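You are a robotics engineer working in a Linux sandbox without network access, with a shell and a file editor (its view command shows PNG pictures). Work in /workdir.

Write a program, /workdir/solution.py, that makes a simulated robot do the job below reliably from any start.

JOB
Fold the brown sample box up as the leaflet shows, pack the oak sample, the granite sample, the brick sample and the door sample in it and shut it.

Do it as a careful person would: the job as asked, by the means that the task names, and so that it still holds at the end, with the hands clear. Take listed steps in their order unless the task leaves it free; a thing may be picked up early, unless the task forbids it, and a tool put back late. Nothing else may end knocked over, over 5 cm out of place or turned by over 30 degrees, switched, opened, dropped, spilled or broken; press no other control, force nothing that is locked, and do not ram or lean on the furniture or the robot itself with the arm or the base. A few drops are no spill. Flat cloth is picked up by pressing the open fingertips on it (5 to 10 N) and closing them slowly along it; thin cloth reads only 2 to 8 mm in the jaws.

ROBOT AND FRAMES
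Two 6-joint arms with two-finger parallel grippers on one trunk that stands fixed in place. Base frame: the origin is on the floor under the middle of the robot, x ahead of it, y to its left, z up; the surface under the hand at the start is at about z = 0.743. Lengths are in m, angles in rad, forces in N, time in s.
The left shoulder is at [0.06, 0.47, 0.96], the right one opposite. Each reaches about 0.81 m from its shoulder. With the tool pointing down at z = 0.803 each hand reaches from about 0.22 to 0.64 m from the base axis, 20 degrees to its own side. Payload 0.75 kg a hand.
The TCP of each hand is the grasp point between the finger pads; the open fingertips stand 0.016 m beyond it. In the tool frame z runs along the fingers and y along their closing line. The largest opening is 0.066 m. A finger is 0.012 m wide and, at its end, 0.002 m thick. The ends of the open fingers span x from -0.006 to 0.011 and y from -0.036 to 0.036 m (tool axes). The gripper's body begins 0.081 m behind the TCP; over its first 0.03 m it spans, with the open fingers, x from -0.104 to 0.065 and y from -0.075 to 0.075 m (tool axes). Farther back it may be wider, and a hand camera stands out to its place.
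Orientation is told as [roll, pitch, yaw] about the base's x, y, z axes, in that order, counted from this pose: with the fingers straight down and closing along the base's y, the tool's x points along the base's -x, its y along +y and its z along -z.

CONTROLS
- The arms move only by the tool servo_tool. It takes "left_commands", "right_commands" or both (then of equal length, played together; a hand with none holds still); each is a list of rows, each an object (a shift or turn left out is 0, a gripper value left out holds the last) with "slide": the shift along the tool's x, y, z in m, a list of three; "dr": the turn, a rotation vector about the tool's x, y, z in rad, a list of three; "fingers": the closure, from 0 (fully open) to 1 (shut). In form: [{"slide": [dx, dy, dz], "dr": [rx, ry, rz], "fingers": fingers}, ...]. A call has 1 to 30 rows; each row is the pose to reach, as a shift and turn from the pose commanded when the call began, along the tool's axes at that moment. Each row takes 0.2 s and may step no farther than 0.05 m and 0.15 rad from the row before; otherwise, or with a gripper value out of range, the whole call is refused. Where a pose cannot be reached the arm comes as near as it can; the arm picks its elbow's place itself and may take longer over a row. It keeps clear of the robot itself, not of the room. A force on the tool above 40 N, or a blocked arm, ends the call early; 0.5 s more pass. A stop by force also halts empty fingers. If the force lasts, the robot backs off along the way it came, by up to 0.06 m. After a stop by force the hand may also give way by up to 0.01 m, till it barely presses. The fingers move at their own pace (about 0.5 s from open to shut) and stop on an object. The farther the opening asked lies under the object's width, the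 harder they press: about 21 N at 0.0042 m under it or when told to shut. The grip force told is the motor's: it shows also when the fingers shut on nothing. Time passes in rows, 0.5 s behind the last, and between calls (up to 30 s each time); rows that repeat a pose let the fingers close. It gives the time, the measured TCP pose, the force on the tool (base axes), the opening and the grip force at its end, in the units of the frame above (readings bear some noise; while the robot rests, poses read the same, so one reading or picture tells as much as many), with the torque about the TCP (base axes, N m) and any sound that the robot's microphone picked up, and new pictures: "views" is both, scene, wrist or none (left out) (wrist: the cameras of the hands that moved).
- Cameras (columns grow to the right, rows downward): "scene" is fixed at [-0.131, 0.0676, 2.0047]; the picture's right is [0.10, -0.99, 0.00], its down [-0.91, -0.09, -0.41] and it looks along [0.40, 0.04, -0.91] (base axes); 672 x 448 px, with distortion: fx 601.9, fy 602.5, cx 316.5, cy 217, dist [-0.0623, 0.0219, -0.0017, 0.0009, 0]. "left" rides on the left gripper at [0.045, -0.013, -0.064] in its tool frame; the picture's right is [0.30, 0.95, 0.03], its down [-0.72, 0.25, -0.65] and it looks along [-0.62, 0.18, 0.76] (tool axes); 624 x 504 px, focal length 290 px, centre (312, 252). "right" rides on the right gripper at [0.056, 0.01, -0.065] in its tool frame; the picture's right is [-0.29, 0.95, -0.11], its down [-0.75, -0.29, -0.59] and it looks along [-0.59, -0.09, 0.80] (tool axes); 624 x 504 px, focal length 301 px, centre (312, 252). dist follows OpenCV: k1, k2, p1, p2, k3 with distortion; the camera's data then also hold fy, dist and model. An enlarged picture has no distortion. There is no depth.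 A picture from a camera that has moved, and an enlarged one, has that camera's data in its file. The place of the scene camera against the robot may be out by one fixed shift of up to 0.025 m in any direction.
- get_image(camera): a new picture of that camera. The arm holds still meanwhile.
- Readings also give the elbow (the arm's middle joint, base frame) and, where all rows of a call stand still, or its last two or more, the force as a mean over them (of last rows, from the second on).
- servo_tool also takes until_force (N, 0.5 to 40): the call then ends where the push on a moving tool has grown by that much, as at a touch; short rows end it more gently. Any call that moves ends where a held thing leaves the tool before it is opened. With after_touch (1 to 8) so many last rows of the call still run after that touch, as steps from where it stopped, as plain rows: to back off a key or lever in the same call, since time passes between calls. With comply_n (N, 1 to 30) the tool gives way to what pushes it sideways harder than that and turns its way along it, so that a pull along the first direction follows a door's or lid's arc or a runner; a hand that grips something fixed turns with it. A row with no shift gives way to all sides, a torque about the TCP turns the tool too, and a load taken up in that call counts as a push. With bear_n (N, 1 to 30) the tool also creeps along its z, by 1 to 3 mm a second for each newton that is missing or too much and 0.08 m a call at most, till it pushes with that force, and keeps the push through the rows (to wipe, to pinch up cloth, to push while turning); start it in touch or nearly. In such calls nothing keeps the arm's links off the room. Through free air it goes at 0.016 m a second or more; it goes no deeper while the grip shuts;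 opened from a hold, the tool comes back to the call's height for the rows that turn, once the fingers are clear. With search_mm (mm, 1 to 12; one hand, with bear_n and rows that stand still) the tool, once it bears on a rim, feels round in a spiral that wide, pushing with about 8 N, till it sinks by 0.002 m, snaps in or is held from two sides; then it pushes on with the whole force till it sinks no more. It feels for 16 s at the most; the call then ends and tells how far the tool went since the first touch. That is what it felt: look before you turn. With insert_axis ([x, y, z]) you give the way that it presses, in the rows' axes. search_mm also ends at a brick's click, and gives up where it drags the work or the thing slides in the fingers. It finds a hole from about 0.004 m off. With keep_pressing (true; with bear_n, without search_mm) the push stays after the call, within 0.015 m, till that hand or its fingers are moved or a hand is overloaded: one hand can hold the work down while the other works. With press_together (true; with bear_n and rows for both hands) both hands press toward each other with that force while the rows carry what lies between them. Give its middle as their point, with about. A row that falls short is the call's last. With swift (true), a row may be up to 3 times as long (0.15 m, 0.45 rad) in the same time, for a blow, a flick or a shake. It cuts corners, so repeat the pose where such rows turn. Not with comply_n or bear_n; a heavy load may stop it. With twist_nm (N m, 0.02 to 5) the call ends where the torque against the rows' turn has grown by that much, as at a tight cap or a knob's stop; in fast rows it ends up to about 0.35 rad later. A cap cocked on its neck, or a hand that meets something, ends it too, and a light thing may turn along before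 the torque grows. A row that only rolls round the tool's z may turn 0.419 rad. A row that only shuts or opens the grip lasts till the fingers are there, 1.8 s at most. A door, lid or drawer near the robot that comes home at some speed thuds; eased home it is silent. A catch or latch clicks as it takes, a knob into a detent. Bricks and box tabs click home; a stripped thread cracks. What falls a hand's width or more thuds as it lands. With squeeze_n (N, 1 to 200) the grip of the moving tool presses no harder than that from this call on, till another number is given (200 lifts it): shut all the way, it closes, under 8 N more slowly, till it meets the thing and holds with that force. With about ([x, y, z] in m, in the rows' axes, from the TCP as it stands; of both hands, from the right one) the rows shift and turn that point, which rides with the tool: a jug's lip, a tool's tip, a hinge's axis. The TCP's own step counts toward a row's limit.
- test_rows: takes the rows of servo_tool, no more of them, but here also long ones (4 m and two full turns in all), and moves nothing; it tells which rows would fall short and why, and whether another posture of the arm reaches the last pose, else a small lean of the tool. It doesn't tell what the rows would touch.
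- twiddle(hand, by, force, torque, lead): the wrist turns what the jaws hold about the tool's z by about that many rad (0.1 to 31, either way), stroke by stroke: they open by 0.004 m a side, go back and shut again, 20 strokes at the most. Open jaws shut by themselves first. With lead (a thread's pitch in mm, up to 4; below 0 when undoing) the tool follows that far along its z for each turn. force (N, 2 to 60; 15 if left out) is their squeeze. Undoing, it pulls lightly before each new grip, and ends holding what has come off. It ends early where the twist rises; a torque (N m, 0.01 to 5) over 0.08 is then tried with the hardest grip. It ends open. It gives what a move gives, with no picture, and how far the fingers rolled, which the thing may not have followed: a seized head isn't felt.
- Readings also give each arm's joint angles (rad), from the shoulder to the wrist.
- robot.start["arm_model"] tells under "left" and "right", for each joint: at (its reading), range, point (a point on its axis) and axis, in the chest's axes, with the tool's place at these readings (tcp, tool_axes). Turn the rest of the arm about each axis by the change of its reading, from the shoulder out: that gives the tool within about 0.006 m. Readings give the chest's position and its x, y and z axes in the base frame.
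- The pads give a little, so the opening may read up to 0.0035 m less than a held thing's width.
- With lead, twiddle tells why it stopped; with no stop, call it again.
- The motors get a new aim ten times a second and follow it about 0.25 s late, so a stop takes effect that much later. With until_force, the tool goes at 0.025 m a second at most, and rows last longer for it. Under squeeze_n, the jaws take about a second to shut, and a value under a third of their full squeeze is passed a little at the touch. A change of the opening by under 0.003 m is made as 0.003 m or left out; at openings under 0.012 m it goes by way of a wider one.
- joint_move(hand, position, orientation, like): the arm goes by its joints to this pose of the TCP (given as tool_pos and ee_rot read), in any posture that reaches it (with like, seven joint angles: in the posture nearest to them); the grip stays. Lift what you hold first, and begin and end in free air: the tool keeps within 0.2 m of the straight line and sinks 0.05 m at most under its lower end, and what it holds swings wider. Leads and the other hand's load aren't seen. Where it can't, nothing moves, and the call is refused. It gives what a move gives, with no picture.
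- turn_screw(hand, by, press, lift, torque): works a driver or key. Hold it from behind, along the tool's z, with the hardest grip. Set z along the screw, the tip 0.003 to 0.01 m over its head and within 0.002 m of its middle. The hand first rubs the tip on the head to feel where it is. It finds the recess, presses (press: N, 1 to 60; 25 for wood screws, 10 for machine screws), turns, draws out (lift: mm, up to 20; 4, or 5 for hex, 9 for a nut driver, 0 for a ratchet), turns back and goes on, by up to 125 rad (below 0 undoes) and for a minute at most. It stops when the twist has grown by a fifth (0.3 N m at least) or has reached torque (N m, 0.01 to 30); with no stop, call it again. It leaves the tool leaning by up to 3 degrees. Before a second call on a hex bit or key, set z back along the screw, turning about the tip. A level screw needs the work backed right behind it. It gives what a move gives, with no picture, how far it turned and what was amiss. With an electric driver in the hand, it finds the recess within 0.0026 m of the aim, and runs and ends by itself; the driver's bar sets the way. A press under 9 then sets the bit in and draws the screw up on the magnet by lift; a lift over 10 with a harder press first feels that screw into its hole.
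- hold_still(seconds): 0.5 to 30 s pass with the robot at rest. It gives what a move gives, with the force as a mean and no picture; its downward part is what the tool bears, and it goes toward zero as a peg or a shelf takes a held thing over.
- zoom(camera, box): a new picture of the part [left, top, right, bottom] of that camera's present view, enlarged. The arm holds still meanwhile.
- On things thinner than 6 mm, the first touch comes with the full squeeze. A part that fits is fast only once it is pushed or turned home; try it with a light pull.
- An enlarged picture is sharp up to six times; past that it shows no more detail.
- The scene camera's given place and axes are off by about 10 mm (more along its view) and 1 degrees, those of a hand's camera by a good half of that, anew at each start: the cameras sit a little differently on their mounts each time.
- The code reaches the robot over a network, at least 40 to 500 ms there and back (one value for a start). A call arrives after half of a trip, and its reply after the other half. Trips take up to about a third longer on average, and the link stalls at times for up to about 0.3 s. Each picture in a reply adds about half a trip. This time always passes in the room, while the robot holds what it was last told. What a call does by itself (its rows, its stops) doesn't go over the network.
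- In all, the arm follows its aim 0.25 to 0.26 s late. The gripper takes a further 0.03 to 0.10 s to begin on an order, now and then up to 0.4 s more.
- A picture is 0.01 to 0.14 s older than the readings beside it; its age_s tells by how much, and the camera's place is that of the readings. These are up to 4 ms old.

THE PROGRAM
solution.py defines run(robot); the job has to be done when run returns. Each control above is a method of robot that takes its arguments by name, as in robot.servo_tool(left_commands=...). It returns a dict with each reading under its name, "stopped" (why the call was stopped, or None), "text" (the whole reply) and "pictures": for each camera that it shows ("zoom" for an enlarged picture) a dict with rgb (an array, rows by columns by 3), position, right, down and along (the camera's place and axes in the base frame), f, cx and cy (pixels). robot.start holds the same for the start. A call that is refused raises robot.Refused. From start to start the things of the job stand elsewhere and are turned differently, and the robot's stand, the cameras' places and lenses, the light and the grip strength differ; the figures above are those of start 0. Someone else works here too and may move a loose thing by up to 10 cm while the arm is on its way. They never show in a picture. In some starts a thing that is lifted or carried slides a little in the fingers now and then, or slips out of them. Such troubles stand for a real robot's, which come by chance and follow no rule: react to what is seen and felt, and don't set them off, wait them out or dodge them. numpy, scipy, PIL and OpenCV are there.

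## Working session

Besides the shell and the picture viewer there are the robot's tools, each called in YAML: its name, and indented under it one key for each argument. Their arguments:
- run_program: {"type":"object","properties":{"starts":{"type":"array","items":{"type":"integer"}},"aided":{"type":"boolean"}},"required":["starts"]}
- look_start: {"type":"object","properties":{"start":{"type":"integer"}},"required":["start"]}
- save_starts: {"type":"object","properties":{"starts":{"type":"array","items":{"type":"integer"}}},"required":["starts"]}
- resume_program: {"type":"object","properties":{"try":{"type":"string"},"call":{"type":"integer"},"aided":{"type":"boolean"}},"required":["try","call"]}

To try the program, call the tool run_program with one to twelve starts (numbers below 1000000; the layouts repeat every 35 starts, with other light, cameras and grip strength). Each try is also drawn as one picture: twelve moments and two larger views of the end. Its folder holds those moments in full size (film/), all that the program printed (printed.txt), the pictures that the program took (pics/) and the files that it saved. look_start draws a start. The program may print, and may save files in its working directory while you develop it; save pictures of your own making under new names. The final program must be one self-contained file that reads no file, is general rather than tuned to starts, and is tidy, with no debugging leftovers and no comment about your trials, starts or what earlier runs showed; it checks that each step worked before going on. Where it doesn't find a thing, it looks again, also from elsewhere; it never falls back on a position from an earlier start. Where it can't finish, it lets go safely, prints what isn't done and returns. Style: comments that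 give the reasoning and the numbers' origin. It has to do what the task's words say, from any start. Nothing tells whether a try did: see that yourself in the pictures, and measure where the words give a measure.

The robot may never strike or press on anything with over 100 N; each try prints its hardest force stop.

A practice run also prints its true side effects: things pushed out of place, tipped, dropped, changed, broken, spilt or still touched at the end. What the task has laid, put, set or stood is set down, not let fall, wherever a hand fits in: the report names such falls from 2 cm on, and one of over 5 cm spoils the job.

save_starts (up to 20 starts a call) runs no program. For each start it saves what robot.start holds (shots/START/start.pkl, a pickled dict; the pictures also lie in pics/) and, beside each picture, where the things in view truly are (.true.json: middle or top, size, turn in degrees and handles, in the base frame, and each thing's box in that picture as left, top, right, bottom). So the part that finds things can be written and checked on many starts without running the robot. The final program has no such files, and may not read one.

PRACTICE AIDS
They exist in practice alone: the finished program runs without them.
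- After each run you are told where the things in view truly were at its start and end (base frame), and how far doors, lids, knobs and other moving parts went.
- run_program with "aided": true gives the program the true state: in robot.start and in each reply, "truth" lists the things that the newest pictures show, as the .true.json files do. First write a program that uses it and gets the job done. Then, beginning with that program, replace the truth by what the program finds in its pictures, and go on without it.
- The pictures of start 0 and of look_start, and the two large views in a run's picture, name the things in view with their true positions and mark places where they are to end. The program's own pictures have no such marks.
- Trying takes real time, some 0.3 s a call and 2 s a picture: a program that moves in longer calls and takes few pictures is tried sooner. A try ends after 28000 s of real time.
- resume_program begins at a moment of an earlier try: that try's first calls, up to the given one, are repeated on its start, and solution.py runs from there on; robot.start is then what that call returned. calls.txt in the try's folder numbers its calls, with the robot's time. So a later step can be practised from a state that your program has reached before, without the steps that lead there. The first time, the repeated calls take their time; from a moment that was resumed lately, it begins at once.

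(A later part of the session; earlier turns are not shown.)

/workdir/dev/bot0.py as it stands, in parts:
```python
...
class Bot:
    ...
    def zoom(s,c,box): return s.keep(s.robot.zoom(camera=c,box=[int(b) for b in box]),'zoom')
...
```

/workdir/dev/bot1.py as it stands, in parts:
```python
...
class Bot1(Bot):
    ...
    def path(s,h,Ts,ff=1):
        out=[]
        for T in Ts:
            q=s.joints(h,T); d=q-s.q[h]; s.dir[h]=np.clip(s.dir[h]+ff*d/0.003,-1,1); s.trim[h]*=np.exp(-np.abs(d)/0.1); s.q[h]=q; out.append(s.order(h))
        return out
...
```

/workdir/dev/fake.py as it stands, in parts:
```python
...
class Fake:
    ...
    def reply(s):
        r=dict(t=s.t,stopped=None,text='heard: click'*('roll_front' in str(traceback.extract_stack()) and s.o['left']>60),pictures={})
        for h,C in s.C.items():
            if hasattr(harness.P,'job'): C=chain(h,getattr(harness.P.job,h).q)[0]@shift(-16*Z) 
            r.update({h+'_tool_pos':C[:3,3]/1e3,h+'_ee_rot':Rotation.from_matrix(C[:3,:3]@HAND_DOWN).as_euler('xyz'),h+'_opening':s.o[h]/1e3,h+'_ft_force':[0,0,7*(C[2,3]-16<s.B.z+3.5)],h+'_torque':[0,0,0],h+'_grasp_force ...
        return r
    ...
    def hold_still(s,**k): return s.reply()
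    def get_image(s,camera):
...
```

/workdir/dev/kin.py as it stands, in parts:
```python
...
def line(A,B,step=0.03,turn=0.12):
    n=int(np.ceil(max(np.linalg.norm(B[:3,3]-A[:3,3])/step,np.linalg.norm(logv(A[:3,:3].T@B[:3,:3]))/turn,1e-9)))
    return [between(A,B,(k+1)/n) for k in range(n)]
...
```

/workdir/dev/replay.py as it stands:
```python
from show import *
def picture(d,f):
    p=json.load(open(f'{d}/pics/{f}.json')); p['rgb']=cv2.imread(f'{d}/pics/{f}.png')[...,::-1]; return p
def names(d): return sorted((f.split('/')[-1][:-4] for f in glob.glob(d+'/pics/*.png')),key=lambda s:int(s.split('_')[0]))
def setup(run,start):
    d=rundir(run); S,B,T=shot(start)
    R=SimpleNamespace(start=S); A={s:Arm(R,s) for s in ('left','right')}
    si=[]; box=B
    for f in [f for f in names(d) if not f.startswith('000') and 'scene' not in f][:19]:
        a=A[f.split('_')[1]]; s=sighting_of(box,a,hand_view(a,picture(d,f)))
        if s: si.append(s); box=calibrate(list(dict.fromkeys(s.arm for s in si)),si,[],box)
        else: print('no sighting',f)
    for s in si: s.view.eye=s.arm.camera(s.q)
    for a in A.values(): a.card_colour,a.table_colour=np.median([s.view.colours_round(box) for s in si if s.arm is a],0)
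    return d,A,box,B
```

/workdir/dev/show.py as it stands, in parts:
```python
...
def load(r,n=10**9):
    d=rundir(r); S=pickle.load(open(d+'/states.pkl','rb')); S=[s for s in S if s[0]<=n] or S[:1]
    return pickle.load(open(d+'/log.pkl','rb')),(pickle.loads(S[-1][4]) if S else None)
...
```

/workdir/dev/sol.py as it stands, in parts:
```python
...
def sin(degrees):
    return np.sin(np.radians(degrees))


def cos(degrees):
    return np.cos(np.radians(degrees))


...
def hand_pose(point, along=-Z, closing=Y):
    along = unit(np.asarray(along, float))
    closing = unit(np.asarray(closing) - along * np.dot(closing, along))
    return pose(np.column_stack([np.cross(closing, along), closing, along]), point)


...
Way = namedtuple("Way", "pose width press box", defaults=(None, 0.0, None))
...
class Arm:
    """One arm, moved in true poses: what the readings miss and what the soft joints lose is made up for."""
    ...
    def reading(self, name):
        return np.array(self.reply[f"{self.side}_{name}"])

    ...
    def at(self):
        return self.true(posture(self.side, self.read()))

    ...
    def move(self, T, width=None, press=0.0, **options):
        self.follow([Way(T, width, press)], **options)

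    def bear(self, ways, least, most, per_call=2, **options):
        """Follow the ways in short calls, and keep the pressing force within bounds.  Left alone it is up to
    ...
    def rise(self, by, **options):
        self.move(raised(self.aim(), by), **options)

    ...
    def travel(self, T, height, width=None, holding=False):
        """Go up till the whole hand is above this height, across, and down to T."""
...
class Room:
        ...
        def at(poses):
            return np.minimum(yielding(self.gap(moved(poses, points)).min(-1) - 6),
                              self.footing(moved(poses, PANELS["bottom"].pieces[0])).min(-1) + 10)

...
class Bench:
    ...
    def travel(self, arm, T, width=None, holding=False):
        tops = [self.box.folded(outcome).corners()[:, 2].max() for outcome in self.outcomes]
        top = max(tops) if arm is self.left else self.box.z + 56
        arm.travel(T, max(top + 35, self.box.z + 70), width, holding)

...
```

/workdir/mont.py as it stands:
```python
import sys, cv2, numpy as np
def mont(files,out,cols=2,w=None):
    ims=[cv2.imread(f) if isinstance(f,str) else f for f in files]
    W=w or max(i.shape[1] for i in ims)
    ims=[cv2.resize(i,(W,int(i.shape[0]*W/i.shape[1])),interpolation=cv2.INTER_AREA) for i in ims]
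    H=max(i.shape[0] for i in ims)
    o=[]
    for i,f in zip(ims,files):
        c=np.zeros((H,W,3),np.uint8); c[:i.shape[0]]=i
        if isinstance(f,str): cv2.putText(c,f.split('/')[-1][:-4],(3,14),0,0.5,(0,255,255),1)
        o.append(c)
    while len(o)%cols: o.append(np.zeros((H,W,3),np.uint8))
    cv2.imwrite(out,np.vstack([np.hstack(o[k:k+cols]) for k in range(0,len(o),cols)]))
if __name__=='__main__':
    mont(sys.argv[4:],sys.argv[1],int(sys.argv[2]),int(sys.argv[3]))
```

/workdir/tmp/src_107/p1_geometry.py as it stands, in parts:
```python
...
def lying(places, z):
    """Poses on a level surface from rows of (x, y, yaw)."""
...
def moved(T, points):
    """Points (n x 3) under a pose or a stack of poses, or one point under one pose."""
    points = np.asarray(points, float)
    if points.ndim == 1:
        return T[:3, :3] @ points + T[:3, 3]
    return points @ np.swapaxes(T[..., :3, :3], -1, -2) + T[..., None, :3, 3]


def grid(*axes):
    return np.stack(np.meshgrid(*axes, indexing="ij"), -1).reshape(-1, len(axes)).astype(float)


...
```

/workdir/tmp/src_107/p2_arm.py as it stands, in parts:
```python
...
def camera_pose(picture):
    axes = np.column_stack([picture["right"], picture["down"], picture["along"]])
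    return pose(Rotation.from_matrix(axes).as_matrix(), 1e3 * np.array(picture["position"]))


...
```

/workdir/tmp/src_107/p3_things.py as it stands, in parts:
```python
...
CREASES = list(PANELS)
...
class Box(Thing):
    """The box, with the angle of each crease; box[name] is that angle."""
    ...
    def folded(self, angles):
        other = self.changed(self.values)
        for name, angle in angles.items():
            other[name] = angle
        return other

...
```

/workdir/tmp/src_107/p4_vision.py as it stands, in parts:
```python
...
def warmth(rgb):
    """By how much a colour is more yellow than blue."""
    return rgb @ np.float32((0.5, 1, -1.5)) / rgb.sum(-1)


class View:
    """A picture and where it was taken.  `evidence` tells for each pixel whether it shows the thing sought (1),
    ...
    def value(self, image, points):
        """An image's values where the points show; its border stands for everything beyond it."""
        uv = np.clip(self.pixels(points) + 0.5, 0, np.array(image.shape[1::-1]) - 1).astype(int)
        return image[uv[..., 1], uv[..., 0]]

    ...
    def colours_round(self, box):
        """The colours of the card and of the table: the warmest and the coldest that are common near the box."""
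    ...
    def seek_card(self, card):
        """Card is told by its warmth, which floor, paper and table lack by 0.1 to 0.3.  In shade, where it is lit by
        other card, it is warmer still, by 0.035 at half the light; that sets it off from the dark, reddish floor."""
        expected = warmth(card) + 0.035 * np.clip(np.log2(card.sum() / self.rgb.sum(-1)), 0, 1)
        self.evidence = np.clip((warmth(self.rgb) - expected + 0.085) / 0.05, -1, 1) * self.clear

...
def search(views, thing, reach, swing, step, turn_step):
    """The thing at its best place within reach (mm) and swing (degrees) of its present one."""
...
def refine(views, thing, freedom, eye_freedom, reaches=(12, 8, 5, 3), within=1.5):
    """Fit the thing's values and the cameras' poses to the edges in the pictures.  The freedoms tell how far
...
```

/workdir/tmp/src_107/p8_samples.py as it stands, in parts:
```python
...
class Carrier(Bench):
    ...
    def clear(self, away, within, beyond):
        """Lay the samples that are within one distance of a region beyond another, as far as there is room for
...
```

View /workdir/tmp/o.png

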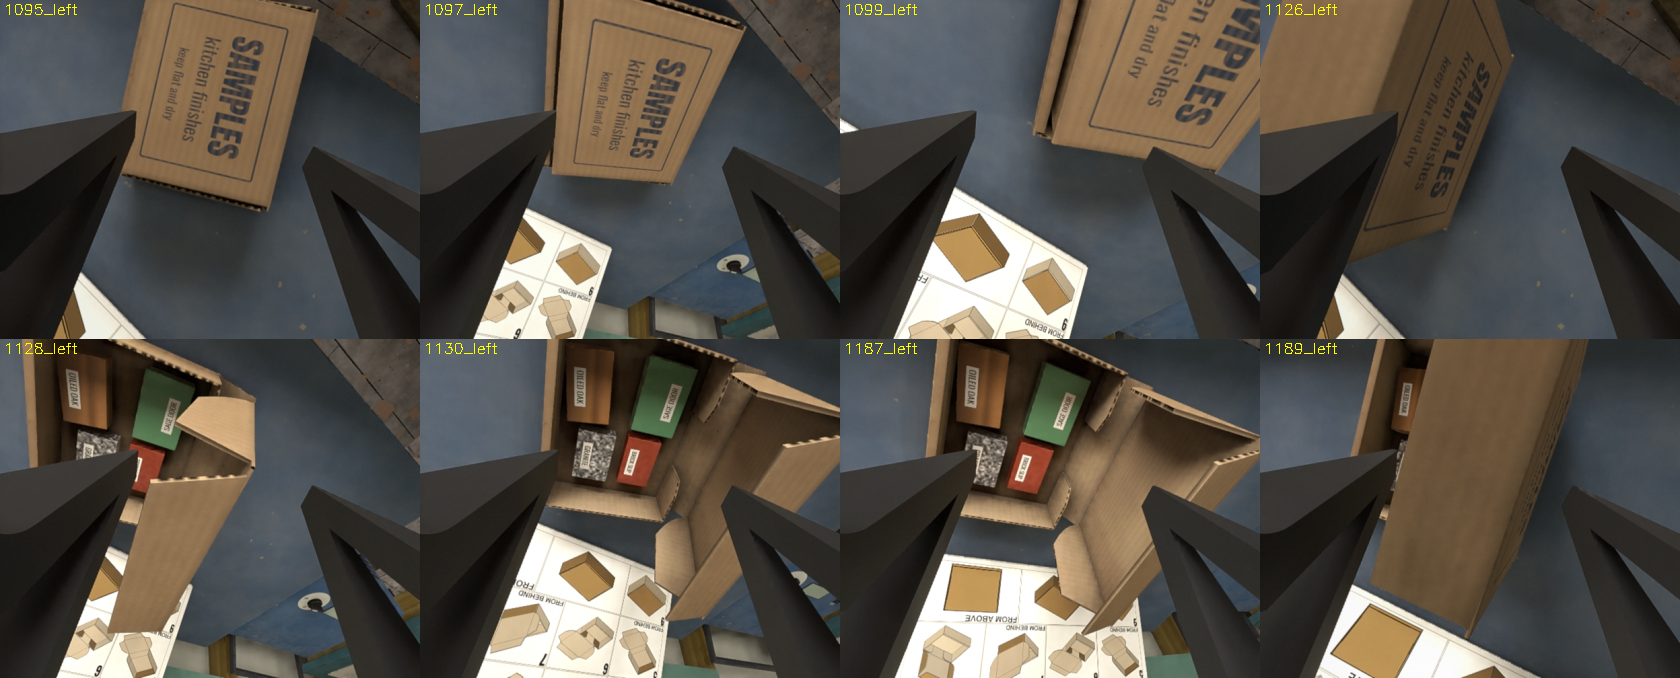

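```bash
cd /workdir && sed -n 1000,1075p runs/107_start208/calls.txt | awk '{printf "%s:%s:%s ", $1,int($2),substr($4,1,3)}'; grep -n -A22 "^def lid_rise" src/*.py | cut -d- -f3- | cut -c1-130; cat > tmp/probe.py <<'E'
import numpy as np
def run(robot):
    s=robot.start
    print({k:np.round(v,3).tolist() for k,v in s.items() if k in('left_tool_pos','left_ee_rot','left_ft_force')})
    for c in ('left','scene'): robot.get_image(camera=c)
    robot.zoom(camera='scene',box=[160,170,310,320])
E
```

```text
1000:2378:ser 1001:2381:ser 1002:2383:ser 1003:2386:ser 1004:2389:ser 1005:2389:ser 1006:2392:ser 1007:2395:ser 1008:2402:ser 1009:2404:ser 1010:2407:ser 1011:2409:ser 1012:2410:ser 1013:2421:hol 1014:2424:ser 1015:2429:ser 1016:2429:get 1017:2435:ser 1018:2435:get 1019:2438:ser 1020:2438:get 1021:2443:ser 1022:2443:get 1023:2445:ser 1024:2445:get 1025:2450:ser 1026:2450:get 1027:2462:ser 1028:2462:get 1029:2463:ser 1030:2464:ser 1031:2465:joi 1032:2472:ser 1033:2474:ser 1034:2476:ser 1035:2477:ser 1036:2478:ser 1037:2479:ser 1038:2480:ser 1039:2483:ser 1040:2485:ser 1041:2488:ser 1042:2491:ser 1043:2494:ser 1044:2496:ser 1045:2497:ser 1046:2500:ser 1047:2502:ser 1048:2506:ser 1049:2508:ser 1050:2515:ser 1051:2518:ser 1052:2525:ser 1053:2527:ser 1054:2527:get 1055:2532:ser 1056:2533:get 1057:2540:ser 1058:2540:get 1059:2546:ser 1060:2546:get 1061:2561:ser 1062:2567:ser 1063:2567:get 1064:2568:ser 1065:2570:ser 1066:2571:ser 1067:2573:ser 1068:2576:ser 1069:2582:ser 1070:2587:ser 1071:2587:get 1072:2592:ser 1073:2592:get 1074:2607:ser 1075:2613:ser src/p5_finding.py:92:def lid_rise(views, box):
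    """By how many degrees a nearly shut lid rises toward the front.  That hardly shows in the outline, so it is
    the angle at which the print on the lid agrees best between two views, a shift of up to 8 mm aside."""
    def print_in(view, points):
        shade = np.log(view.value(view.rgb[..., 0], points))
        clear = cv2.erode(view.value(view.clear, points), np.ones((9, 9)))
        return clear * np.clip(cv2.GaussianBlur(shade, (0, 0), 1) - cv2.GaussianBlur(shade, (0, 0), 3), -0.1, 0.1)

    def agreement(rise):
        points = moved(box.pose @ box.folded({"back wall": 89, "lid": 91 - rise}).frames()["lid"], on_lid)
        first, second = (print_in(view, points) for view in views[-2:])
        return cv2.matchTemplate(first, second[8:-8, 8:-8], cv2.TM_CCORR_NORMED).max()

    on_lid = grid(range(-85, 85), range(142, 282), [0]).reshape(170, 140, 3)
    return max(range(-8, 36), key=agreement)


def find_leaflet(views, z):
    """The leaflet is where its white margins, its four dark brown drawings and the table before it agree best
    with the pictures.  Its points are given as (up the sheet, to the left)."""
    white = np.r_[grid([7], range(-195, 196, 30)), grid(range(30, 291, 37), (-199, 199)),
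                  grid((20, 50, 85, 182), (-180, -60, 92))]
    brown = np.concatenate([at + grid((-12, 12), (-20, 20)) for at in ((58, 148), (52, 24), (50, -124), (215, 148))])
```

```bash
cd /workdir && cp tmp/probe.py solution.py
```

```text
(no output)
```

resume_program:
  try: "107_start208"
  call: 1026
  aided: true

```text
start 208: the program ran to its end; ended at 2452 s after 3 calls; force stops 0; side effects: none; picture: runs/108_start208/film.png
truly, at the start (base frame, m): brown sample box middle [0.37, 0.107, 0.751], turned 0.0 degrees; oak sample middle [0.447, -0.18, 0.761], turned -116.0 degrees; brown sample box inside top [0.37, 0.109, 0.752], turned 0.0 degrees; granite sample middle [0.33, -0.168, 0.759], turned 35.0 degrees; brick sample middle [0.541, -0.134, 0.759], turned -31.0 degrees; door sample middle [0.445, -0.306, 0.759], turned 79.0 degrees; brown sample box left side middle [0.246, 0.106, 0.751], turned to 0.0 degrees (shut 90.0, open 0.0); brown sample box left front ear middle [0.247, -0.002, 0.751], turned to -0.0 degrees (shut 90.0, open 0.0); brown sample box left back ear middle [0.245, 0.213, 0.751], turned to 0.0 degrees (shut 90.0, open 0.0); brown sample box front wall middle [0.371, -0.002, 0.751], turned to -0.0 degrees (shut 90.0, open 0.0); brown sample box inner wall middle [0.371, -0.064, 0.751], turned to -0.0 degrees (shut 90.0, open 0.0); brown sample box wall top middle [0.371, -0.033, 0.751], turned to -0.0 degrees (shut 90.0, open 0.0); brown sample box back wall middle [0.369, 0.216, 0.751], turned to -0.0 degrees (shut 90.0, open 0.0); brown sample box right side middle [0.494, 0.108, 0.751], turned to 0.0 degrees (shut 90.0, open 0.0); brown sample box left lid wing middle [0.255, 0.323,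 0.751], turned to 0.0 degrees (shut 90.0, open 0.0); brown sample box right front ear middle [0.495, 0.0, 0.751], turned to -0.0 degrees (shut 90.0, open 0.0)
truly, at the end (base frame, m): brown sample box middle [0.38, 0.262, 0.751], turned 15.0 degrees; brown sample box lid middle [0.378, 0.27, 0.814], turned to 86.2 degrees (shut 90.0, open 0.0); brown sample box left lid wing middle [0.293, 0.241, 0.794], turned to 95.5 degrees (shut 90.0, open 0.0); brown sample box wall top middle [0.401, 0.186, 0.806], turned to 82.0 degrees (shut 90.0, open 0.0); brown sample box lid flap middle [0.398, 0.195, 0.8], turned to 91.8 degrees (shut 90.0, open 0.0); brown sample box left side middle [0.287, 0.237, 0.778], turned to 89.3 degrees (shut 90.0, open 0.0); brown sample box inner wall middle [0.4, 0.19, 0.78], turned to 97.2 degrees (shut 90.0, open 0.0); brown sample box front wall middle [0.402, 0.183, 0.778], turned to 89.5 degrees (shut 90.0, open 0.0); brown sample box left back ear middle [0.295, 0.32, 0.779], turned to 89.4 degrees (shut 90.0, open 0.0); brown sample box back wall middle [0.359, 0.342, 0.778], turned to 87.2 degrees (shut 90.0, open 0.0); brown sample box right lid wing middle [0.468, 0.288, 0.794], turned to 91.7 degrees (shut 90.0, open 0.0); brown sample box right front ear middle [0.466, 0.204, 0.779], turned to 89.6 degrees (shut 90.0, open 0.0); brown sample box right side middle [0.474, 0.287, 0.778], turned to 88.9 degrees (shut 90.0, open 0.0); brown sample box right back ear middle [0.425, 0.355, 0.779], turned to 89.4 degrees (shut 90.0, open 0.0); air scrubber switch middle [0.398, -0.506, 0.621], turned to -0.0 degrees (shut 0.0, open 50.0); leaflet middle [0.734, 0.171, 0.882], turned -104.0 degrees
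truly, parts that move: brown sample box left side turns from 90 (shut) to 0 (open) degrees: 0 at the start, 0 to 145.4 on the way, 89.3 at the end; brown sample box left front ear turns from 90 (shut) to 0 (open) degrees: -0 at the start, -21.2 to 141 on the way, 89.6 at the end; brown sample box left back ear turns from 90 (shut) to 0 (open) degrees: 0 at the start, -21.5 to 148.4 on the way, 89.4 at the end; brown sample box front wall turns from 90 (shut) to 0 (open) degrees: -0 at the start, -0.9 to 91.3 on the way, 89.5 at the end; brown sample box inner wall turns from 90 (shut) to 0 (open) degrees: -0 at the start, -0 to 108.8 on the way, 97.2 at the end; brown sample box wall top turns from 90 (shut) to 0 (open) degrees: -0 at the start, -0 to 97.5 on the way, 82 at the end; brown sample box back wall turns from 90 (shut) to 0 (open) degrees: -0 at the start, -2 to 90.5 on the way, 87.2 at the end; brown sample box right side turns from 90 (shut) to 0 (open) degrees: 0 at the start, 0 to 145.4 on the way, 88.9 at the end
{'left_tool_pos': [0.33, 0.235, 0.988], 'left_ee_rot': [0.024, -0.065, 0.237], 'left_ft_force': [3.8, -3.5, 0.6]}
```

```bash
cd /workdir && cp tmp/sol_107.py solution.py; ls runs/108_start208/pics
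```

```text
1098_left.json
1098_left.png
1099_left.json
1099_left.png
1100_scene.json
1100_scene.png
1101_zoom.json
1101_zoom.png
```

```bash
cd /workdir && grep -A12 "close_lid" runs/106_start313/log.txt | cut -c1-140; cat > tmp/probe.py <<'E'
import sys; sys.path.insert(0,'/workdir/dev')
from sol import *
def run(robot):
    robot.start['pictures']['left']=robot.get_image(camera='left')['pictures']['left']
    a=Arm(robot,'left')
    def tell(s):
        T={o['name']:o for o in robot.get_image(camera='left').get('truth')}
        print(s,a.at()[:3,3].round(),a.reading('ft_force').round(),[(n[17:],o.get('now')) for n,o in T.items() if 'lid' in n or 'back wall' in n],re.findall('heard.*',a.reply['text']))
    P=lambda z:hand_pose((392,222,z),-Z,(cos(105),sin(105),0))
    a.travel(P(860),900,20); tell('above')
    for z in (830,822,815,808,803):
        a.move(P(z),pace=4,press=3); tell(z)
    a.bear([Way(P(803),None,12)]*3,10,20,per_call=1); tell('press')
    a.reply=robot.hold_still(seconds=10); tell('held')
    a.rise(60,pace=8); tell('up')
    a.reply=robot.hold_still(seconds=20); tell('later')
E
cp tmp/probe.py solution.py
```

```text
1046 2380s   close_lid 
1046 2380s    choose [380. 260.  16.] 0 1 lee 23
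1046 2380s    slide_to [380. 260.  16.]
1057 2413s    look 381 258 15.2 (d2,-3,0 t0) n357 0.91 F6
1057 2413s    choose [381. 258.  15.] 0 1 lee 22
1089 2505s   is_shut 
1093 2516s    look 382 257 14.9 (d3,-4,-0 t0) bw=86/88 l=90/94 lf=76/86 rs=89/90 rbe=91/90 lbe=92/90 n424 0.96 F16
1093 2516s    lid_gap -2
1094 2521s  DONE 382 257 14.9 (d3,-4,-0 t0) bw=89/88 l=93/94
1094 2521s  real 2575s cpu 191s
```

resume_program:
  try: "107_start208"
  call: 1026
  aided: true

```text
start 208: the program crashed; ended at 2464 s after 16 calls; force stops 1, the hardest at 45 N; side effects: sample box lid is still touched; picture: runs/109_start208/film.png
truly, at the start (base frame, m): brown sample box middle [0.37, 0.107, 0.751], turned 0.0 degrees; oak sample middle [0.447, -0.18, 0.761], turned -116.0 degrees; brown sample box inside top [0.37, 0.109, 0.752], turned 0.0 degrees; granite sample middle [0.33, -0.168, 0.759], turned 35.0 degrees; brick sample middle [0.541, -0.134, 0.759], turned -31.0 degrees; door sample middle [0.445, -0.306, 0.759], turned 79.0 degrees; brown sample box left side middle [0.246, 0.106, 0.751], turned to 0.0 degrees (shut 90.0, open 0.0); brown sample box left front ear middle [0.247, -0.002, 0.751], turned to -0.0 degrees (shut 90.0, open 0.0); brown sample box left back ear middle [0.245, 0.213, 0.751], turned to 0.0 degrees (shut 90.0, open 0.0); brown sample box front wall middle [0.371, -0.002, 0.751], turned to -0.0 degrees (shut 90.0, open 0.0); brown sample box inner wall middle [0.371, -0.064, 0.751], turned to -0.0 degrees (shut 90.0, open 0.0); brown sample box wall top middle [0.371, -0.033, 0.751], turned to -0.0 degrees (shut 90.0, open 0.0); brown sample box back wall middle [0.369, 0.216, 0.751], turned to -0.0 degrees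 (shut 90.0, open 0.0); brown sample box right side middle [0.494, 0.108, 0.751], turned to 0.0 degrees (shut 90.0, open 0.0); brown sample box left lid wing middle [0.255, 0.323, 0.751], turned to 0.0 degrees (shut 90.0, open 0.0); brown sample box right front ear middle [0.495, 0.0, 0.751], turned to -0.0 degrees (shut 90.0, open 0.0)
truly, at the end (base frame, m): brown sample box wall top middle [0.404, 0.184, 0.806], turned to 82.0 degrees (shut 90.0, open 0.0); brown sample box lid flap middle [0.402, 0.191, 0.8], turned to 95.5 degrees (shut 90.0, open 0.0); brown sample box lid middle [0.382, 0.264, 0.814], turned to 83.2 degrees (shut 90.0, open 0.0); brown sample box inner wall middle [0.403, 0.187, 0.78], turned to 97.2 degrees (shut 90.0, open 0.0); brown sample box front wall middle [0.405, 0.181, 0.778], turned to 89.5 degrees (shut 90.0, open 0.0); brown sample box right lid wing middle [0.472, 0.282, 0.794], turned to 91.7 degrees (shut 90.0, open 0.0); brown sample box left side middle [0.29, 0.235, 0.778], turned to 89.3 degrees (shut 90.0, open 0.0); brown sample box right side middle [0.478, 0.285, 0.778], turned to 88.9 degrees (shut 90.0, open 0.0); brown sample box back wall middle [0.363, 0.338, 0.778], turned to 90.5 degrees (shut 90.0, open 0.0); leaflet middle [0.734, 0.171, 0.882], turned -104.0 degrees; air scrubber switch middle [0.398, -0.506, 0.621], turned to -0.0 degrees (shut 0.0, open 50.0)
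truly, parts that move: brown sample box left side turns from 90 (shut) to 0 (open) degrees: 0 at the start, 0 to 89.3 on the way, 89.3 at the end; brown sample box left front ear turns from 90 (shut) to 0 (open) degrees: -0 at the start, -0 to -0 on the way, -0 at the end; brown sample box left back ear turns from 90 (shut) to 0 (open) degrees: 0 at the start, 0 to 89.4 on the way, 89.4 at the end; brown sample box front wall turns from 90 (shut) to 0 (open) degrees: -0 at the start, -0 to 89.5 on the way, 89.5 at the end; brown sample box inner wall turns from 90 (shut) to 0 (open) degrees: -0 at the start, -0 to 97.2 on the way, 97.2 at the end; brown sample box wall top turns from 90 (shut) to 0 (open) degrees: -0 at the start, -0 to 82 on the way, 82 at the end; brown sample box back wall turns from 90 (shut) to 0 (open) degrees: -0 at the start, -0 to 90.6 on the way, 90.5 at the end; brown sample box right side turns from 90 (shut) to 0 (open) degrees: 0 at the start, 0 to 88.9 on the way, 88.9 at the end
above [393. 221. 860.] [0. 0. 3.] [('lid flap', 91.8), ('lid', 86.2), ('right lid wing', 91.7), ('back wall', 87.2)] []
830 [390. 223. 827.] [ 1. -1.  1.] [('lid flap', 91.8), ('lid', 86.2), ('right lid wing', 91.7), ('back wall', 87.2)] []
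822 [390. 223. 822.] [-2.  1.  9.] [('lid flap', 92.1), ('lid', 86.0), ('right lid wing', 91.7), ('back wall', 87.6)] []
815 [391. 220. 822.] [-6.  2. 19.] [('lid flap', 95.4), ('lid', 83.2), ('right lid wing', 91.7), ('back wall', 90.5)] []
808 [392. 219. 822.] [-11.   6.  33.] [('lid flap', 95.5), ('lid', 83.2), ('right lid wing', 91.7), ('back wall', 90.6)] []
803 [394. 217. 821.] [-13.   8.  38.] [('lid flap', 95.5), ('lid', 83.2), ('right lid wing', 91.7), ('back wall', 90.6)] []
Traceback (most recent call last):
  File "solution.py", line 13, in run
    a.bear([Way(P(803),None,12)]*3,10,20,per_call=1); tell('press')
    ~~~~~~^^^^^^^^^^^^^^^^^^^^^^^^^^^^^^^^^^^^^^^^^^
  File "/workdir/dev/sol.py", line 317, in bear
    self.follow(ways[k:k + per_call], **options)
    ~~~~~~~~~~~^^^^^^^^^^^^^^^^^^^^^^^^^^^^^^^^^
  File "/workdir/dev/sol.py", line 283, in follow
    self.play(rows, holding, **options)
    ~~~~~~~~~^^^^^^^^^^^^^^^^^^^^^^^^^^
  File "/workdir/dev/sol.py", line 304, in play
    raise Setback(stopped)
sol.Setback: stopped in row 1 (left hand): the force on the tool passed its limit at 45 N (the readings are from after the stop); the commanded pose is now the measured one
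```

```bash
cd /workdir && cp tmp/sol_107.py solution.py
```

```text
(no output)
```

```bash
cd /workdir && cmp solution.py tmp/sol_107.py; ls runs/107_start208/pics/*.png | sed 's/.*\///; s/.png//' | sort -n | awk -F_ '$1>1025 && $1<1090' | tr '\n' ' '; sed -n 1,50p src/p3_things.py | grep -n -i "wing\|tuck\|lid\|ear" | cut -c1-170; python3 - <<'E'
import glob,re
from mont import *
f=sorted(glob.glob('runs/107_start208/pics/*_left.png'),key=lambda s:int(s.split('/')[-1].split('_')[0]))
f=[x for x in f if int(x.split('/')[-1].split('_')[0])<1080][-6:]
mont([f[0],f[3],f[4]],'tmp/o.png',3,500)
E
```

```text
1035_left 1037_left 1039_left 1041_left 1043_left 1050_left 1052_left 1054_left 1087_left 1089_left 11:    the lid and x toward the side that is farther from the robot.  A crease's frame has x across the panel and z
16:        solids = [np.array([(x, y, z) for x, y in piece for z in (0, CARD)], float) for piece in pieces]
17:        panels[name] = Panel(parent, lying([*at, heading(outward)], CARD / 2), width, solids)
26:    # The box lies on its bottom or on its back wall and lid, so both hinge on the crease between them.
32:    add("lid", "back wall", (0, 136.6), Y, 152, whole((92, 136.6), (92, 288.5)))
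33:    add("tuck", "lid", (0, 288.5), Y, 45.9, whole((87.5, 288.5), (76, 334.4)))
34:    for side, m in (("far", 1), ("near", -1)):
37:        add(f"{side} front ear", f"{side} side", (m * 125, -78.3), -Y, 59.9,
39:        add(f"{side} back ear", f"{side} side", (m * 125, 78.3), Y, 58.5,
41:        add(f"{side} wing", "lid", (m * 91.5, 228), m * X, 47.9,
```

View /workdir/tmp/o.png

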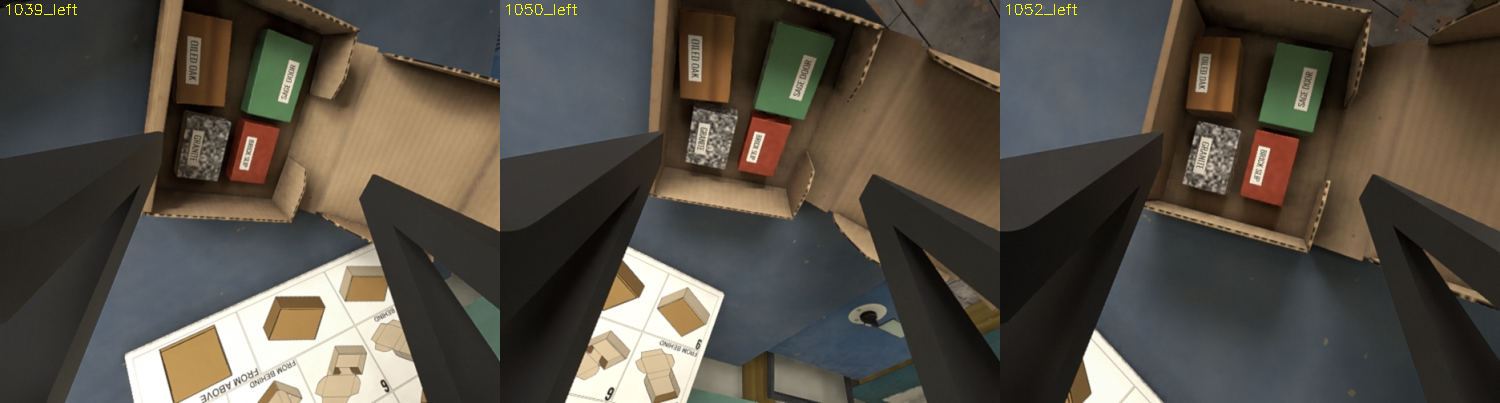

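```bash
cd /workdir && sed -n 28,44p src/p3_things.py; grep -n -A26 "^def find_in_tray" src/p5_finding.py | cut -d- -f2-; grep -n -A24 "def look_in_tray" src/p8_samples.py | cut -d- -f2-; grep -n "    def \|^def " src/p4_vision.py | cut -c1-110
```

```text
    add("front wall", "bottom", (0, -81.5), -Y, 55, whole((96.5, -81.5), (98.3, -87), (98.3, -136.5)))
    add("wall top", "front wall", (0, -136.5), -Y, 7, whole((94, -136.5), (94, -143.5)))
    add("inner wall", "wall top", (0, -143.5), -Y, 52.5, whole((94, -143.5), (91, -196)), tab, mirrored(tab))
    add("back wall", None, (0, 81.5), Y, 55.1, whole((96.5, 81.5), (97, 136.6)))
    add("lid", "back wall", (0, 136.6), Y, 152, whole((92, 136.6), (92, 288.5)))
    add("tuck", "lid", (0, 288.5), Y, 45.9, whole((87.5, 288.5), (76, 334.4)))
    for side, m in (("far", 1), ("near", -1)):
        add(f"{side} side", "bottom", (m * 96.5, 0), m * X, 55.5,
            mirrored([(96.5, -78.3), (152, -78.3), (152, 78.3), (96.5, 78.3)], m))
        add(f"{side} front ear", f"{side} side", (m * 125, -78.3), -Y, 59.9,
            mirrored([(100, -78.3), (100, -138.2), (140, -138.2), (150, -118.2), (150, -78.3)], m))
        add(f"{side} back ear", f"{side} side", (m * 125, 78.3), Y, 58.5,
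            mirrored([(100, 78.3), (100, 136.8), (140, 136.8), (150, 116.8), (150, 78.3)], m))
        add(f"{side} wing", "lid", (m * 91.5, 228), m * X, 47.9,
            mirrored([(91.5, 142), (102, 143.6), (111.4, 149.9), (120.4, 160), (130.1, 174.5), (139.4, 192.8),
                      (139.4, 262.8), (91.5, 281.2)], m))
    return panels
175:def find_in_tray(views, box, sample):
    """The sample at the place in the tray where the rim of its top shows best, and the share of the rim that shows.
    Colour is no guide in the tray's deep shadows, but across a rim the light changes by 30 % or more."""
    rim = np.r_[grid((-1, 1), np.linspace(-0.8, 0.8, 5), [0]), grid(np.linspace(-0.85, 0.85, 7), (-1, 1), [0])]
    places = grid(range(-72, 73, 4), range(-52, 53, 4), range(0, 180, 9))
    for margin, keep in ((4, 60), (2.5, 10), (1.5, 1)):
        T = box.pose @ lying(places, CARD + sample.values[5])
        inside, outside = (moved(T, rim * sample.values[3:] / 2 + d * np.trunc(rim)) for d in (-margin, margin))
        share = 0
        for view in views:
            change = norm(np.log(view.value(view.rgb, inside) / view.value(view.rgb, outside)), axis=-1)
            share += (np.clip(change / 0.2 - 0.6, 0, 1) * view.value(view.clear, inside)).mean(1) / len(views)
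        best = places[np.argsort(-share)[:keep]]
        places = (best[:, None] + margin / 2.5 * grid((-1, 0, 1), (-1, 0, 1), (-2, 0, 2))).reshape(-1, 3)
    at = moved(box.pose, (*best[0, :2], CARD))
    return Sample(np.r_[at[:2], box.values[2] + best[0, 2], sample.values[3:]], at[2]), share.max()
41:    def look_in_tray(self):
        """The sample that was on its way to the tray, if it is seen in there.  In a bare tray, shadows and walls
        make up for at most 0.7 of a rim."""
        views = self.look()
        for view in views:
            view.clear *= view.covered_by(moved(self.box.pose, TRAY_MOUTH))
            for corners in self.packed:
                view.hide(moved(self.box.pose, widened(corners[1::2], 2)))
        sample, share = find_in_tray(views, self.box, self.underway)
        return sample if share > 0.75 else None

    def find_samples(self):
        """Look over the table, from more and more places, till all samples that are not yet packed are found.  A
        sample mostly shows 0.85 of its outline or more; seams and marks beside the table make up for 0.6."""
        views, strays = [], []
        if self.underway:  # It may have slipped into the tray.
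            strays += filter(None, [self.look_in_tray()])
        for arm, enough, standpoints in (
                (self.right, 0.75, [((420, -160), 20), ((460, 0), 110), ((340, -40), -30)]),
                (self.right, 0.68, [((580, -150), 60), ((280, -240), 80), ((450, -300), -20)]),
                (self.left, 0.5, [((330, 130), -30), ((520, 150), -90), ((400, 350), 30)])):
            self.park(self.left if arm is self.right else self.right)
            for at, roll in standpoints:
                offset = 340 * Z - 70 * np.r_[unit(at - SHOULDER[arm.side][:2]), 0]
                views.append(self.for_samples(arm, self.view_from(arm, np.r_[at, self.box.z], offset, roll)))
10:def warmth(rgb):
19:    def __init__(self, picture, eye):
27:    def pixels(self, points):
38:    def value(self, image, points):
43:    def covered_by(self, solid):
46:    def hide(self, solid):
49:    def rays(self):
55:    def hide_platform(self):
61:    def colours_round(self, box):
71:    def seek_card(self, card):
77:    def seek_samples(self, table, z):
81:        def closed(image, mm):
97:    def __init__(self, view, thing, spacing):
120:    def points(self, thing):
125:def match(views, thing, places, margin):
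128:    def agreement(view, points, step, places):
138:def search(views, thing, reach, swing, step, turn_step):
140:    def both_ways(most, by):
147:def edges_near(view, points, outward, reach):
171:def refine(views, thing, freedom, eye_freedom, reaches=(12, 8, 5, 3), within=1.5):
```

```bash
cd /workdir && cat > dev/d.py <<'E'
from show import *
from replay import *
d='runs/107_start208'
# each picture alone: fit the box, then find the samples relative to it
for f,pl in (('1039_left',None),('1050_left',(380,262,15)),('1052_left',(380,262,15)),('1130_left',(380,255,15))):
    if pl is None: continue
    p=picture(d,f); v=View(p,camera_pose(p)); v.clear[:]=v.rgb.max(-1)>0
    ang={'front wall':89.5,'wall top':82,'inner wall':97,'far side':89.5,'near side':89.5,'far front ear':90,'near front ear':90,'far back ear':88,'near back ear':88,'back wall':36,'far wing':92,'near wing':95,'tuck':64}
    if f[:4]=='1130': ang.update({'lid':50,'back wall':40})
    B=Box(np.r_[pl,np.zeros(len(CREASES))],749.5).folded(ang)
    v.seek_card(np.median(v.rgb[(warmth(v.rgb)>np.percentile(warmth(v.rgb),75))],0) if 0 else v.colours_round(B)[0])
    B=search([v],search([v],B,50,10,5,2),6,2,2,1)
    fit=refine([v],B,np.r_[20,20,5,np.zeros(len(CREASES))],(12,0.05)); v.eye=fit.eyes[0]; B=fit.thing
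    print(f,fit.share,fit.points,B.values[:3].round())
    # rectify at oak's top
    g=grid(np.arange(-110,110,.5),np.arange(-100,100,.5),[26]).reshape(440,400,3)
    im=np.clip(v.value(v.rgb,moved(B.pose,g))*1.8,0,255).astype(np.uint8)[...,::-1].copy()
    for y in (-73,-69): cv2.line(im,((y+100)*2,0),((y+100)*2,440),(0,255,255),1)
    for x in (-85,85): cv2.line(im,(0,(x+110)*2),(400,(x+110)*2),(0,255,255),1)
    cv2.imwrite(f'tmp/r{f[:4]}.png',im)
cv2.imwrite('tmp/o.png',np.hstack([cv2.imread(f'tmp/r{n}.png') for n in (1050,1052,1130)]))
E
./py dev/d.py
```

```text
1050_left 0.6619047619047619 139 [371. 268.  14.]
1052_left 0.6435643564356436 130 [370. 270.  14.]
1130_left 0.3373015873015873 85 [429. 204.   6.]
```

View /workdir/tmp/o.png

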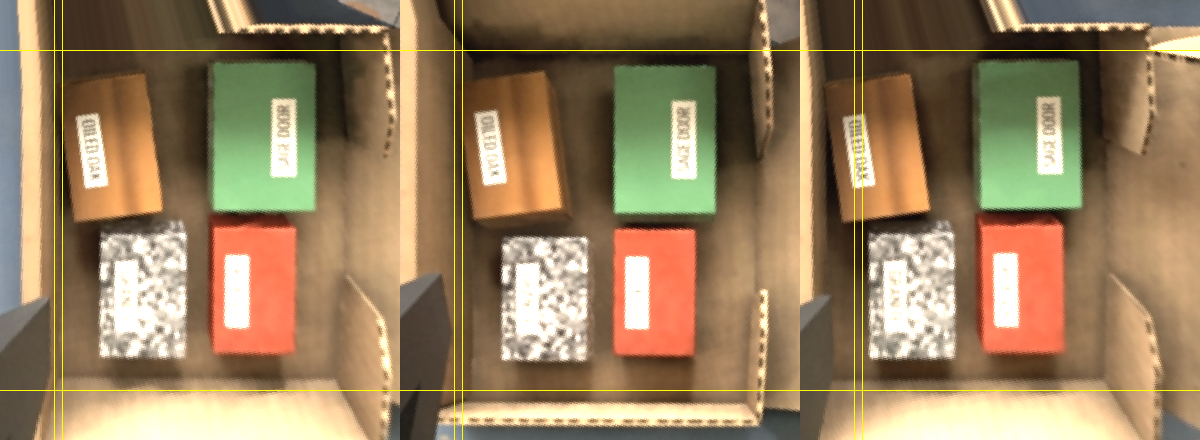

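```bash
cd /workdir && python3 - <<'E'
import glob,json,numpy as np
from mont import *
f=sorted(glob.glob('runs/107_start208/pics/*_left.png'),key=lambda s:int(s.split('/')[-1].split('_')[0]))
f=[x for x in f if 850<int(x.split('/')[-1].split('_')[0])<1040]
g=[x for x in f if (lambda p:p[1]>.2 and p[2]>1.0)(json.load(open(x[:-3]+'json'))['position'])]
print([x.split('/')[-1][:-9] for x in g])
mont(g[-18::2],'tmp/o.png',5,300)
E
```

```text
['852', '854', '896', '898', '928', '930', '932', '934', '959', '961', '999', '1001', '1035', '1037', '1039']
```

View /workdir/tmp/o.png

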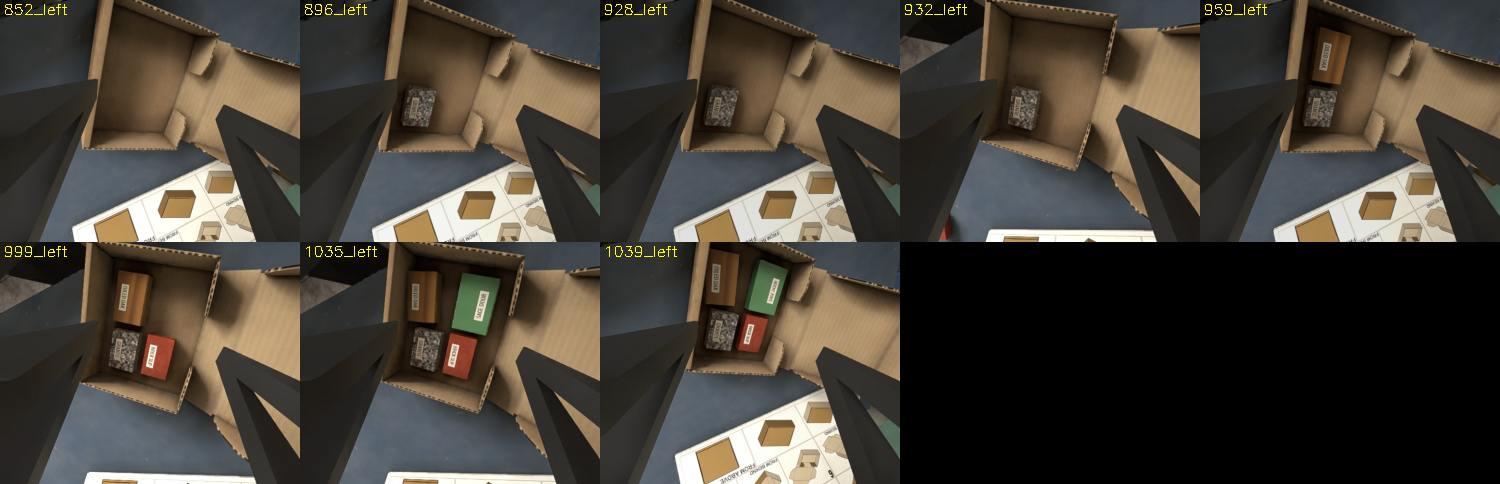

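```bash
cd /workdir && awk '/def reach_for/,/def lay_elsewhere/' src/p8_samples.py; grep -n "UPRIGHT =\|HOLDS\b.*=\|TRAY_MOUTH =" -A2 src/p8_samples.py | head -14; sed -n 958,972p runs/107_start208/calls.txt | awk '{printf "%s:%s:%s ", $1,$2,substr($4,1,3)}'
```

```text
    def reach_for(self, arm, sample, hold):
        """Go close to a hold on a sample, measure the sample from there and return it as it lies now."""
        self.park(self.left if arm is self.right else self.right)
        self.travel(arm, with_run_up(sample.pose @ hold)[0], WIDEST)
        if self.in_tray(sample):
            return sample
        view = self.for_samples(arm, self.picture(arm))
        near = search([view], sample, 15, 12, 3, 3)
        fit = refine([view], near, (5, 5, 5, 1.5, 1.5, 1), (0.3, 0.001), (16, 8, 5), RAGGED)
        if is_sample(fit, 0.6):
            return fit.thing
        # At the picture's or the table's edge too little of the outline shows, but the top still has to be there.
        top = grid(np.linspace(-0.4, 0.4, 5), np.linspace(-0.4, 0.4, 5), [1]) * sample.values[3:]
        shown = view.value(view.evidence, moved(sample.pose, top))
        if shown.sum() < 0.5 * np.count_nonzero(shown):
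            raise Setback("a sample is no longer where it was")
        return sample

    def take(self, arm, sample, hold):
        sample = self.reach_for(arm, sample, hold)
        grasp, width = sample.pose @ hold, sample.values[4]
        if self.in_tray(sample):
            arm.fingers(width + 10)
        arm.move(grasp @ shift(-30 * Z), pace=12)
        arm.settle(2)
        arm.move(grasp, pace=7)
        if (arm.at() - arm.aim())[2, 3] > 7:  # Fingers that shut from on top of a sample would tip it over.
            raise Setback("a finger has come down on a sample")
        arm.squeeze = 200
        arm.fingers(0)
        if abs(arm.opening() + 1.5 - width) > 7:
            raise Setback("the fingers have not got hold of a sample")
        self.carried = (arm, grasp)

    def carry(self, arm, T):
        """Carry the held sample over the other samples, the walls or the lid, and lower it till it bears.  It may
        hang askew in the fingers, so it passes some 20 mm over them."""
        way = widened(np.linspace(arm.aim()[:3, 3], T[:3, 3], 12) * (1, 1, 0) + self.box.z * Z, 45)
        lift = next((lift for lift in (38, 80) if self.from_box(way + lift * Z).min() > 3), 190)
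        arm.travel(raised(T, min(lift, 65)), self.box.z + 7 + lift, holding=True)
        arm.settle(holding=True)
        arm.move(raised(T, 12), pace=10, holding=True)
        arm.follow([Way(T, None, 3)] * 2, pace=4, holding=True)

    def release(self, arm):
        self.carried = None
        arm.let_go(min(arm.opening() + 10, WIDEST), 60)

    def lay_elsewhere(self, sample, suits):
6:HOLDS = np.array([shift((4 * sin(lean), 0, 7 + abs(tilt) / 3)) @ turn(X, tilt)
7-                  @ hand_pose((0, 0, 0), (sin(lean), 0, -cos(lean)), flip * Y) @ shift(-3 * X)
8-                  for tilt, lean, flip in product((0, -10, 10), (0, -20, 20, -35, 35, -45, 45), (1, -1))])
9:UPRIGHT = HOLDS[:2]
10:TRAY_MOUTH = grid((-89, 89), (-69, 72), [55])
11-
12-
958:2271.8:ser 959:2272.9:ser 960:2273.9:ser 961:2276.1:ser 962:2277.6:ser 963:2280.2:ser 964:2285.2:ser 965:2285.3:get 966:2289.9:ser 967:2290.1:get 968:2292.7:ser 969:2292.8:get 970:2297.1:ser 971:2297.2:get 972:2312.3:ser 
```

```bash
cd /workdir && cat > dev/tray.py <<'E'
from show import *
import pickle,glob,sys
for f in sorted(sum((glob.glob(f'runs/{r}_*/log.pkl') for r in sys.argv[1:]),[])):
    L=pickle.load(open(f,'rb')); H={}; B=None
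    for e in L:
        T={o['name']:o for o in e.get('truth') or []}
        B=T.get('brown sample box')
        if not B: continue
        P=inv(lying([B['centre'][0]*1e3,B['centre'][1]*1e3,B['yaw']],B['centre'][2]*1e3))
        for n,o in T.items():
            if n.endswith('sample') and 'goal' not in n:
                c=moved(P,np.array(o['centre'])*1e3); a=(o['yaw']-B['yaw']+90)%180-90
                if abs(c[0])<80 and abs(c[1])<70 and c[2]<20: H.setdefault(n[:4],[]).append((e['n'],c[0],c[1],a,*(np.array(o['size'])*1e3)))
    out=[]
    for n,h in sorted(H.items(),key=lambda x:x[1][0][0]):
        a,b=h[0],h[-1]; ey=abs(b[2])+b[5]/2*cos(b[3])+b[4]/2*abs(sin(b[3])); ex=abs(b[1])+b[4]/2*cos(b[3])+b[5]/2*abs(sin(b[3]))
        out.append('%s in%.0f d%.0f/%.0f° e%+.0f,%.0f'%(n[0],abs(a[2])-a[5]/2,abs(b[2])-abs(a[2]),abs(b[3]-a[3]),np.sign(b[2])*ey,ex))
    print(f[14:17],' | '.join(out))
E
./py dev/tray.py 106 095
```

```text
175 g in10 d-0/0° e+54,68 | b in5 d1/0° e-49,70 | d in10 d-1/0° e+58,74 | o in5 d2/1° e-49,69
176 o in4 d3/3° e-54,71 | b in10 d3/1° e+54,68 | d in9 d-1/0° e+57,74 | g in5 d-2/1° e-48,67
177 g in9 d1/0° e+56,70 | b in5 d-2/0° e-48,74 | o in9 d1/0° e+57,76 | d in7 d-2/0° e-49,67
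178 g in10 d3/1° e+55,66 | b in4 d0/1° e-48,73 | d in5 d-2/0° e-50,72 | o in10 d-1/0° e+56,75
179 b in8 d4/0° e+52,67 | g in7 d-2/0° e-53,72 | d in9 d1/1° e+59,75 | o in6 d-1/0° e-51,73
180 d in42 d-39/49° e-50,71 | o in7 d-1/1° e-50,69 | b in7 d6/1° e+53,68 | g in7 d-0/1° e+56,72
181 o in9 d6/2° e+59,71 | d in9 d5/1° e+64,75 | b in2 d-1/0° e-45,73 | g in3 d-2/1° e-50,68
182 b in7 d-2/1° e-45,68 | g in10 d1/0° e+53,68 | o in8 d3/1° e+61,77 | d in5 d-1/1° e-51,70
183 d in12 d1/0° e+62,71 | g in2 d-0/0° e-45,68 | o in4 d-1/0° e-48,71 | b in9 d1/1° e+49,68
185 o in4 d5/4° e-56,68 | g in3 d1/0° e-50,73 | b in12 d-1/0° e+52,70 | d in10 d-2/0° e+59,74
186 b in6 d-1/1° e-47,69 | g in10 d1/0° e+54,65 | o in9 d4/0° e+60,78 | d in3 d-0/0° e-50,73
194 b in8 d-3/0° e-48,70 | d in1 d3/2° e-56,75 | o in9 d-1/0° e+56,77 | g in8 d1/0° e+55,68
310 d in9 d2/2° e+63,76 | b in6 d-2/2° e-49,72 | g in10 d1/1° e+57,71 | o in6 d-1/0° e-49,72
311 g in39 d-29/76° e+57,71 | o in6 d0/1° e-50,71 | d in4 d1/2° e-51,68 | b in9 d0/0° e+53,69
312 b in5 d0/0° e-48,70 | d in9 d2/0° e+57,71 | o in5 d4/1° e-54,76 | g in11 d-1/1° e+57,77
313 g in6 d-1/0° e-48,62 | o in5 d5/1° e-56,84 | b in9 d-1/0° e+49,72 | d in7 d-0/0° e+59,74
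314 d in4 d-3/0° e-49,71 | g in4 d-1/1° e-50,77 | b in11 d-0/1° e+50,64 | o in8 d1/0° e+53,75
315 g in12 d-1/0° e+55,70 | b in6 d-1/1° e-48,73 | d in9 d-0/0° e+58,75 | o in4 d0/1° e-46,63
316 o in5 d3/2° e-54,70 | b in8 d3/0° e+52,68 | d in9 d0/0° e+59,76 | g in6 d-1/0° e-50,70
317 g in9 d2/0° e+55,72 | b in7 d-1/1° e-51,73 | o in9 d1/0° e+56,73 | d in6 d0/0° e-50,67
318 g in10 d3/0° e+55,69 | b in6 d-2/0° e-48,73 | d in6 d-3/1° e-49,69 | o in10 d0/0° e+57,72
319 b in7 d5/1° e+54,69 | g in3 d2/0° e-53,73 | d in7 d2/0° e+57,77 | o in7 d-3/0° e-49,68
320 d in29 d-26/43° e-50,73 | o in4 d1/1° e-50,70 | b in9 d1/0° e+51,69 | g in9 d0/0° e+58,71
```

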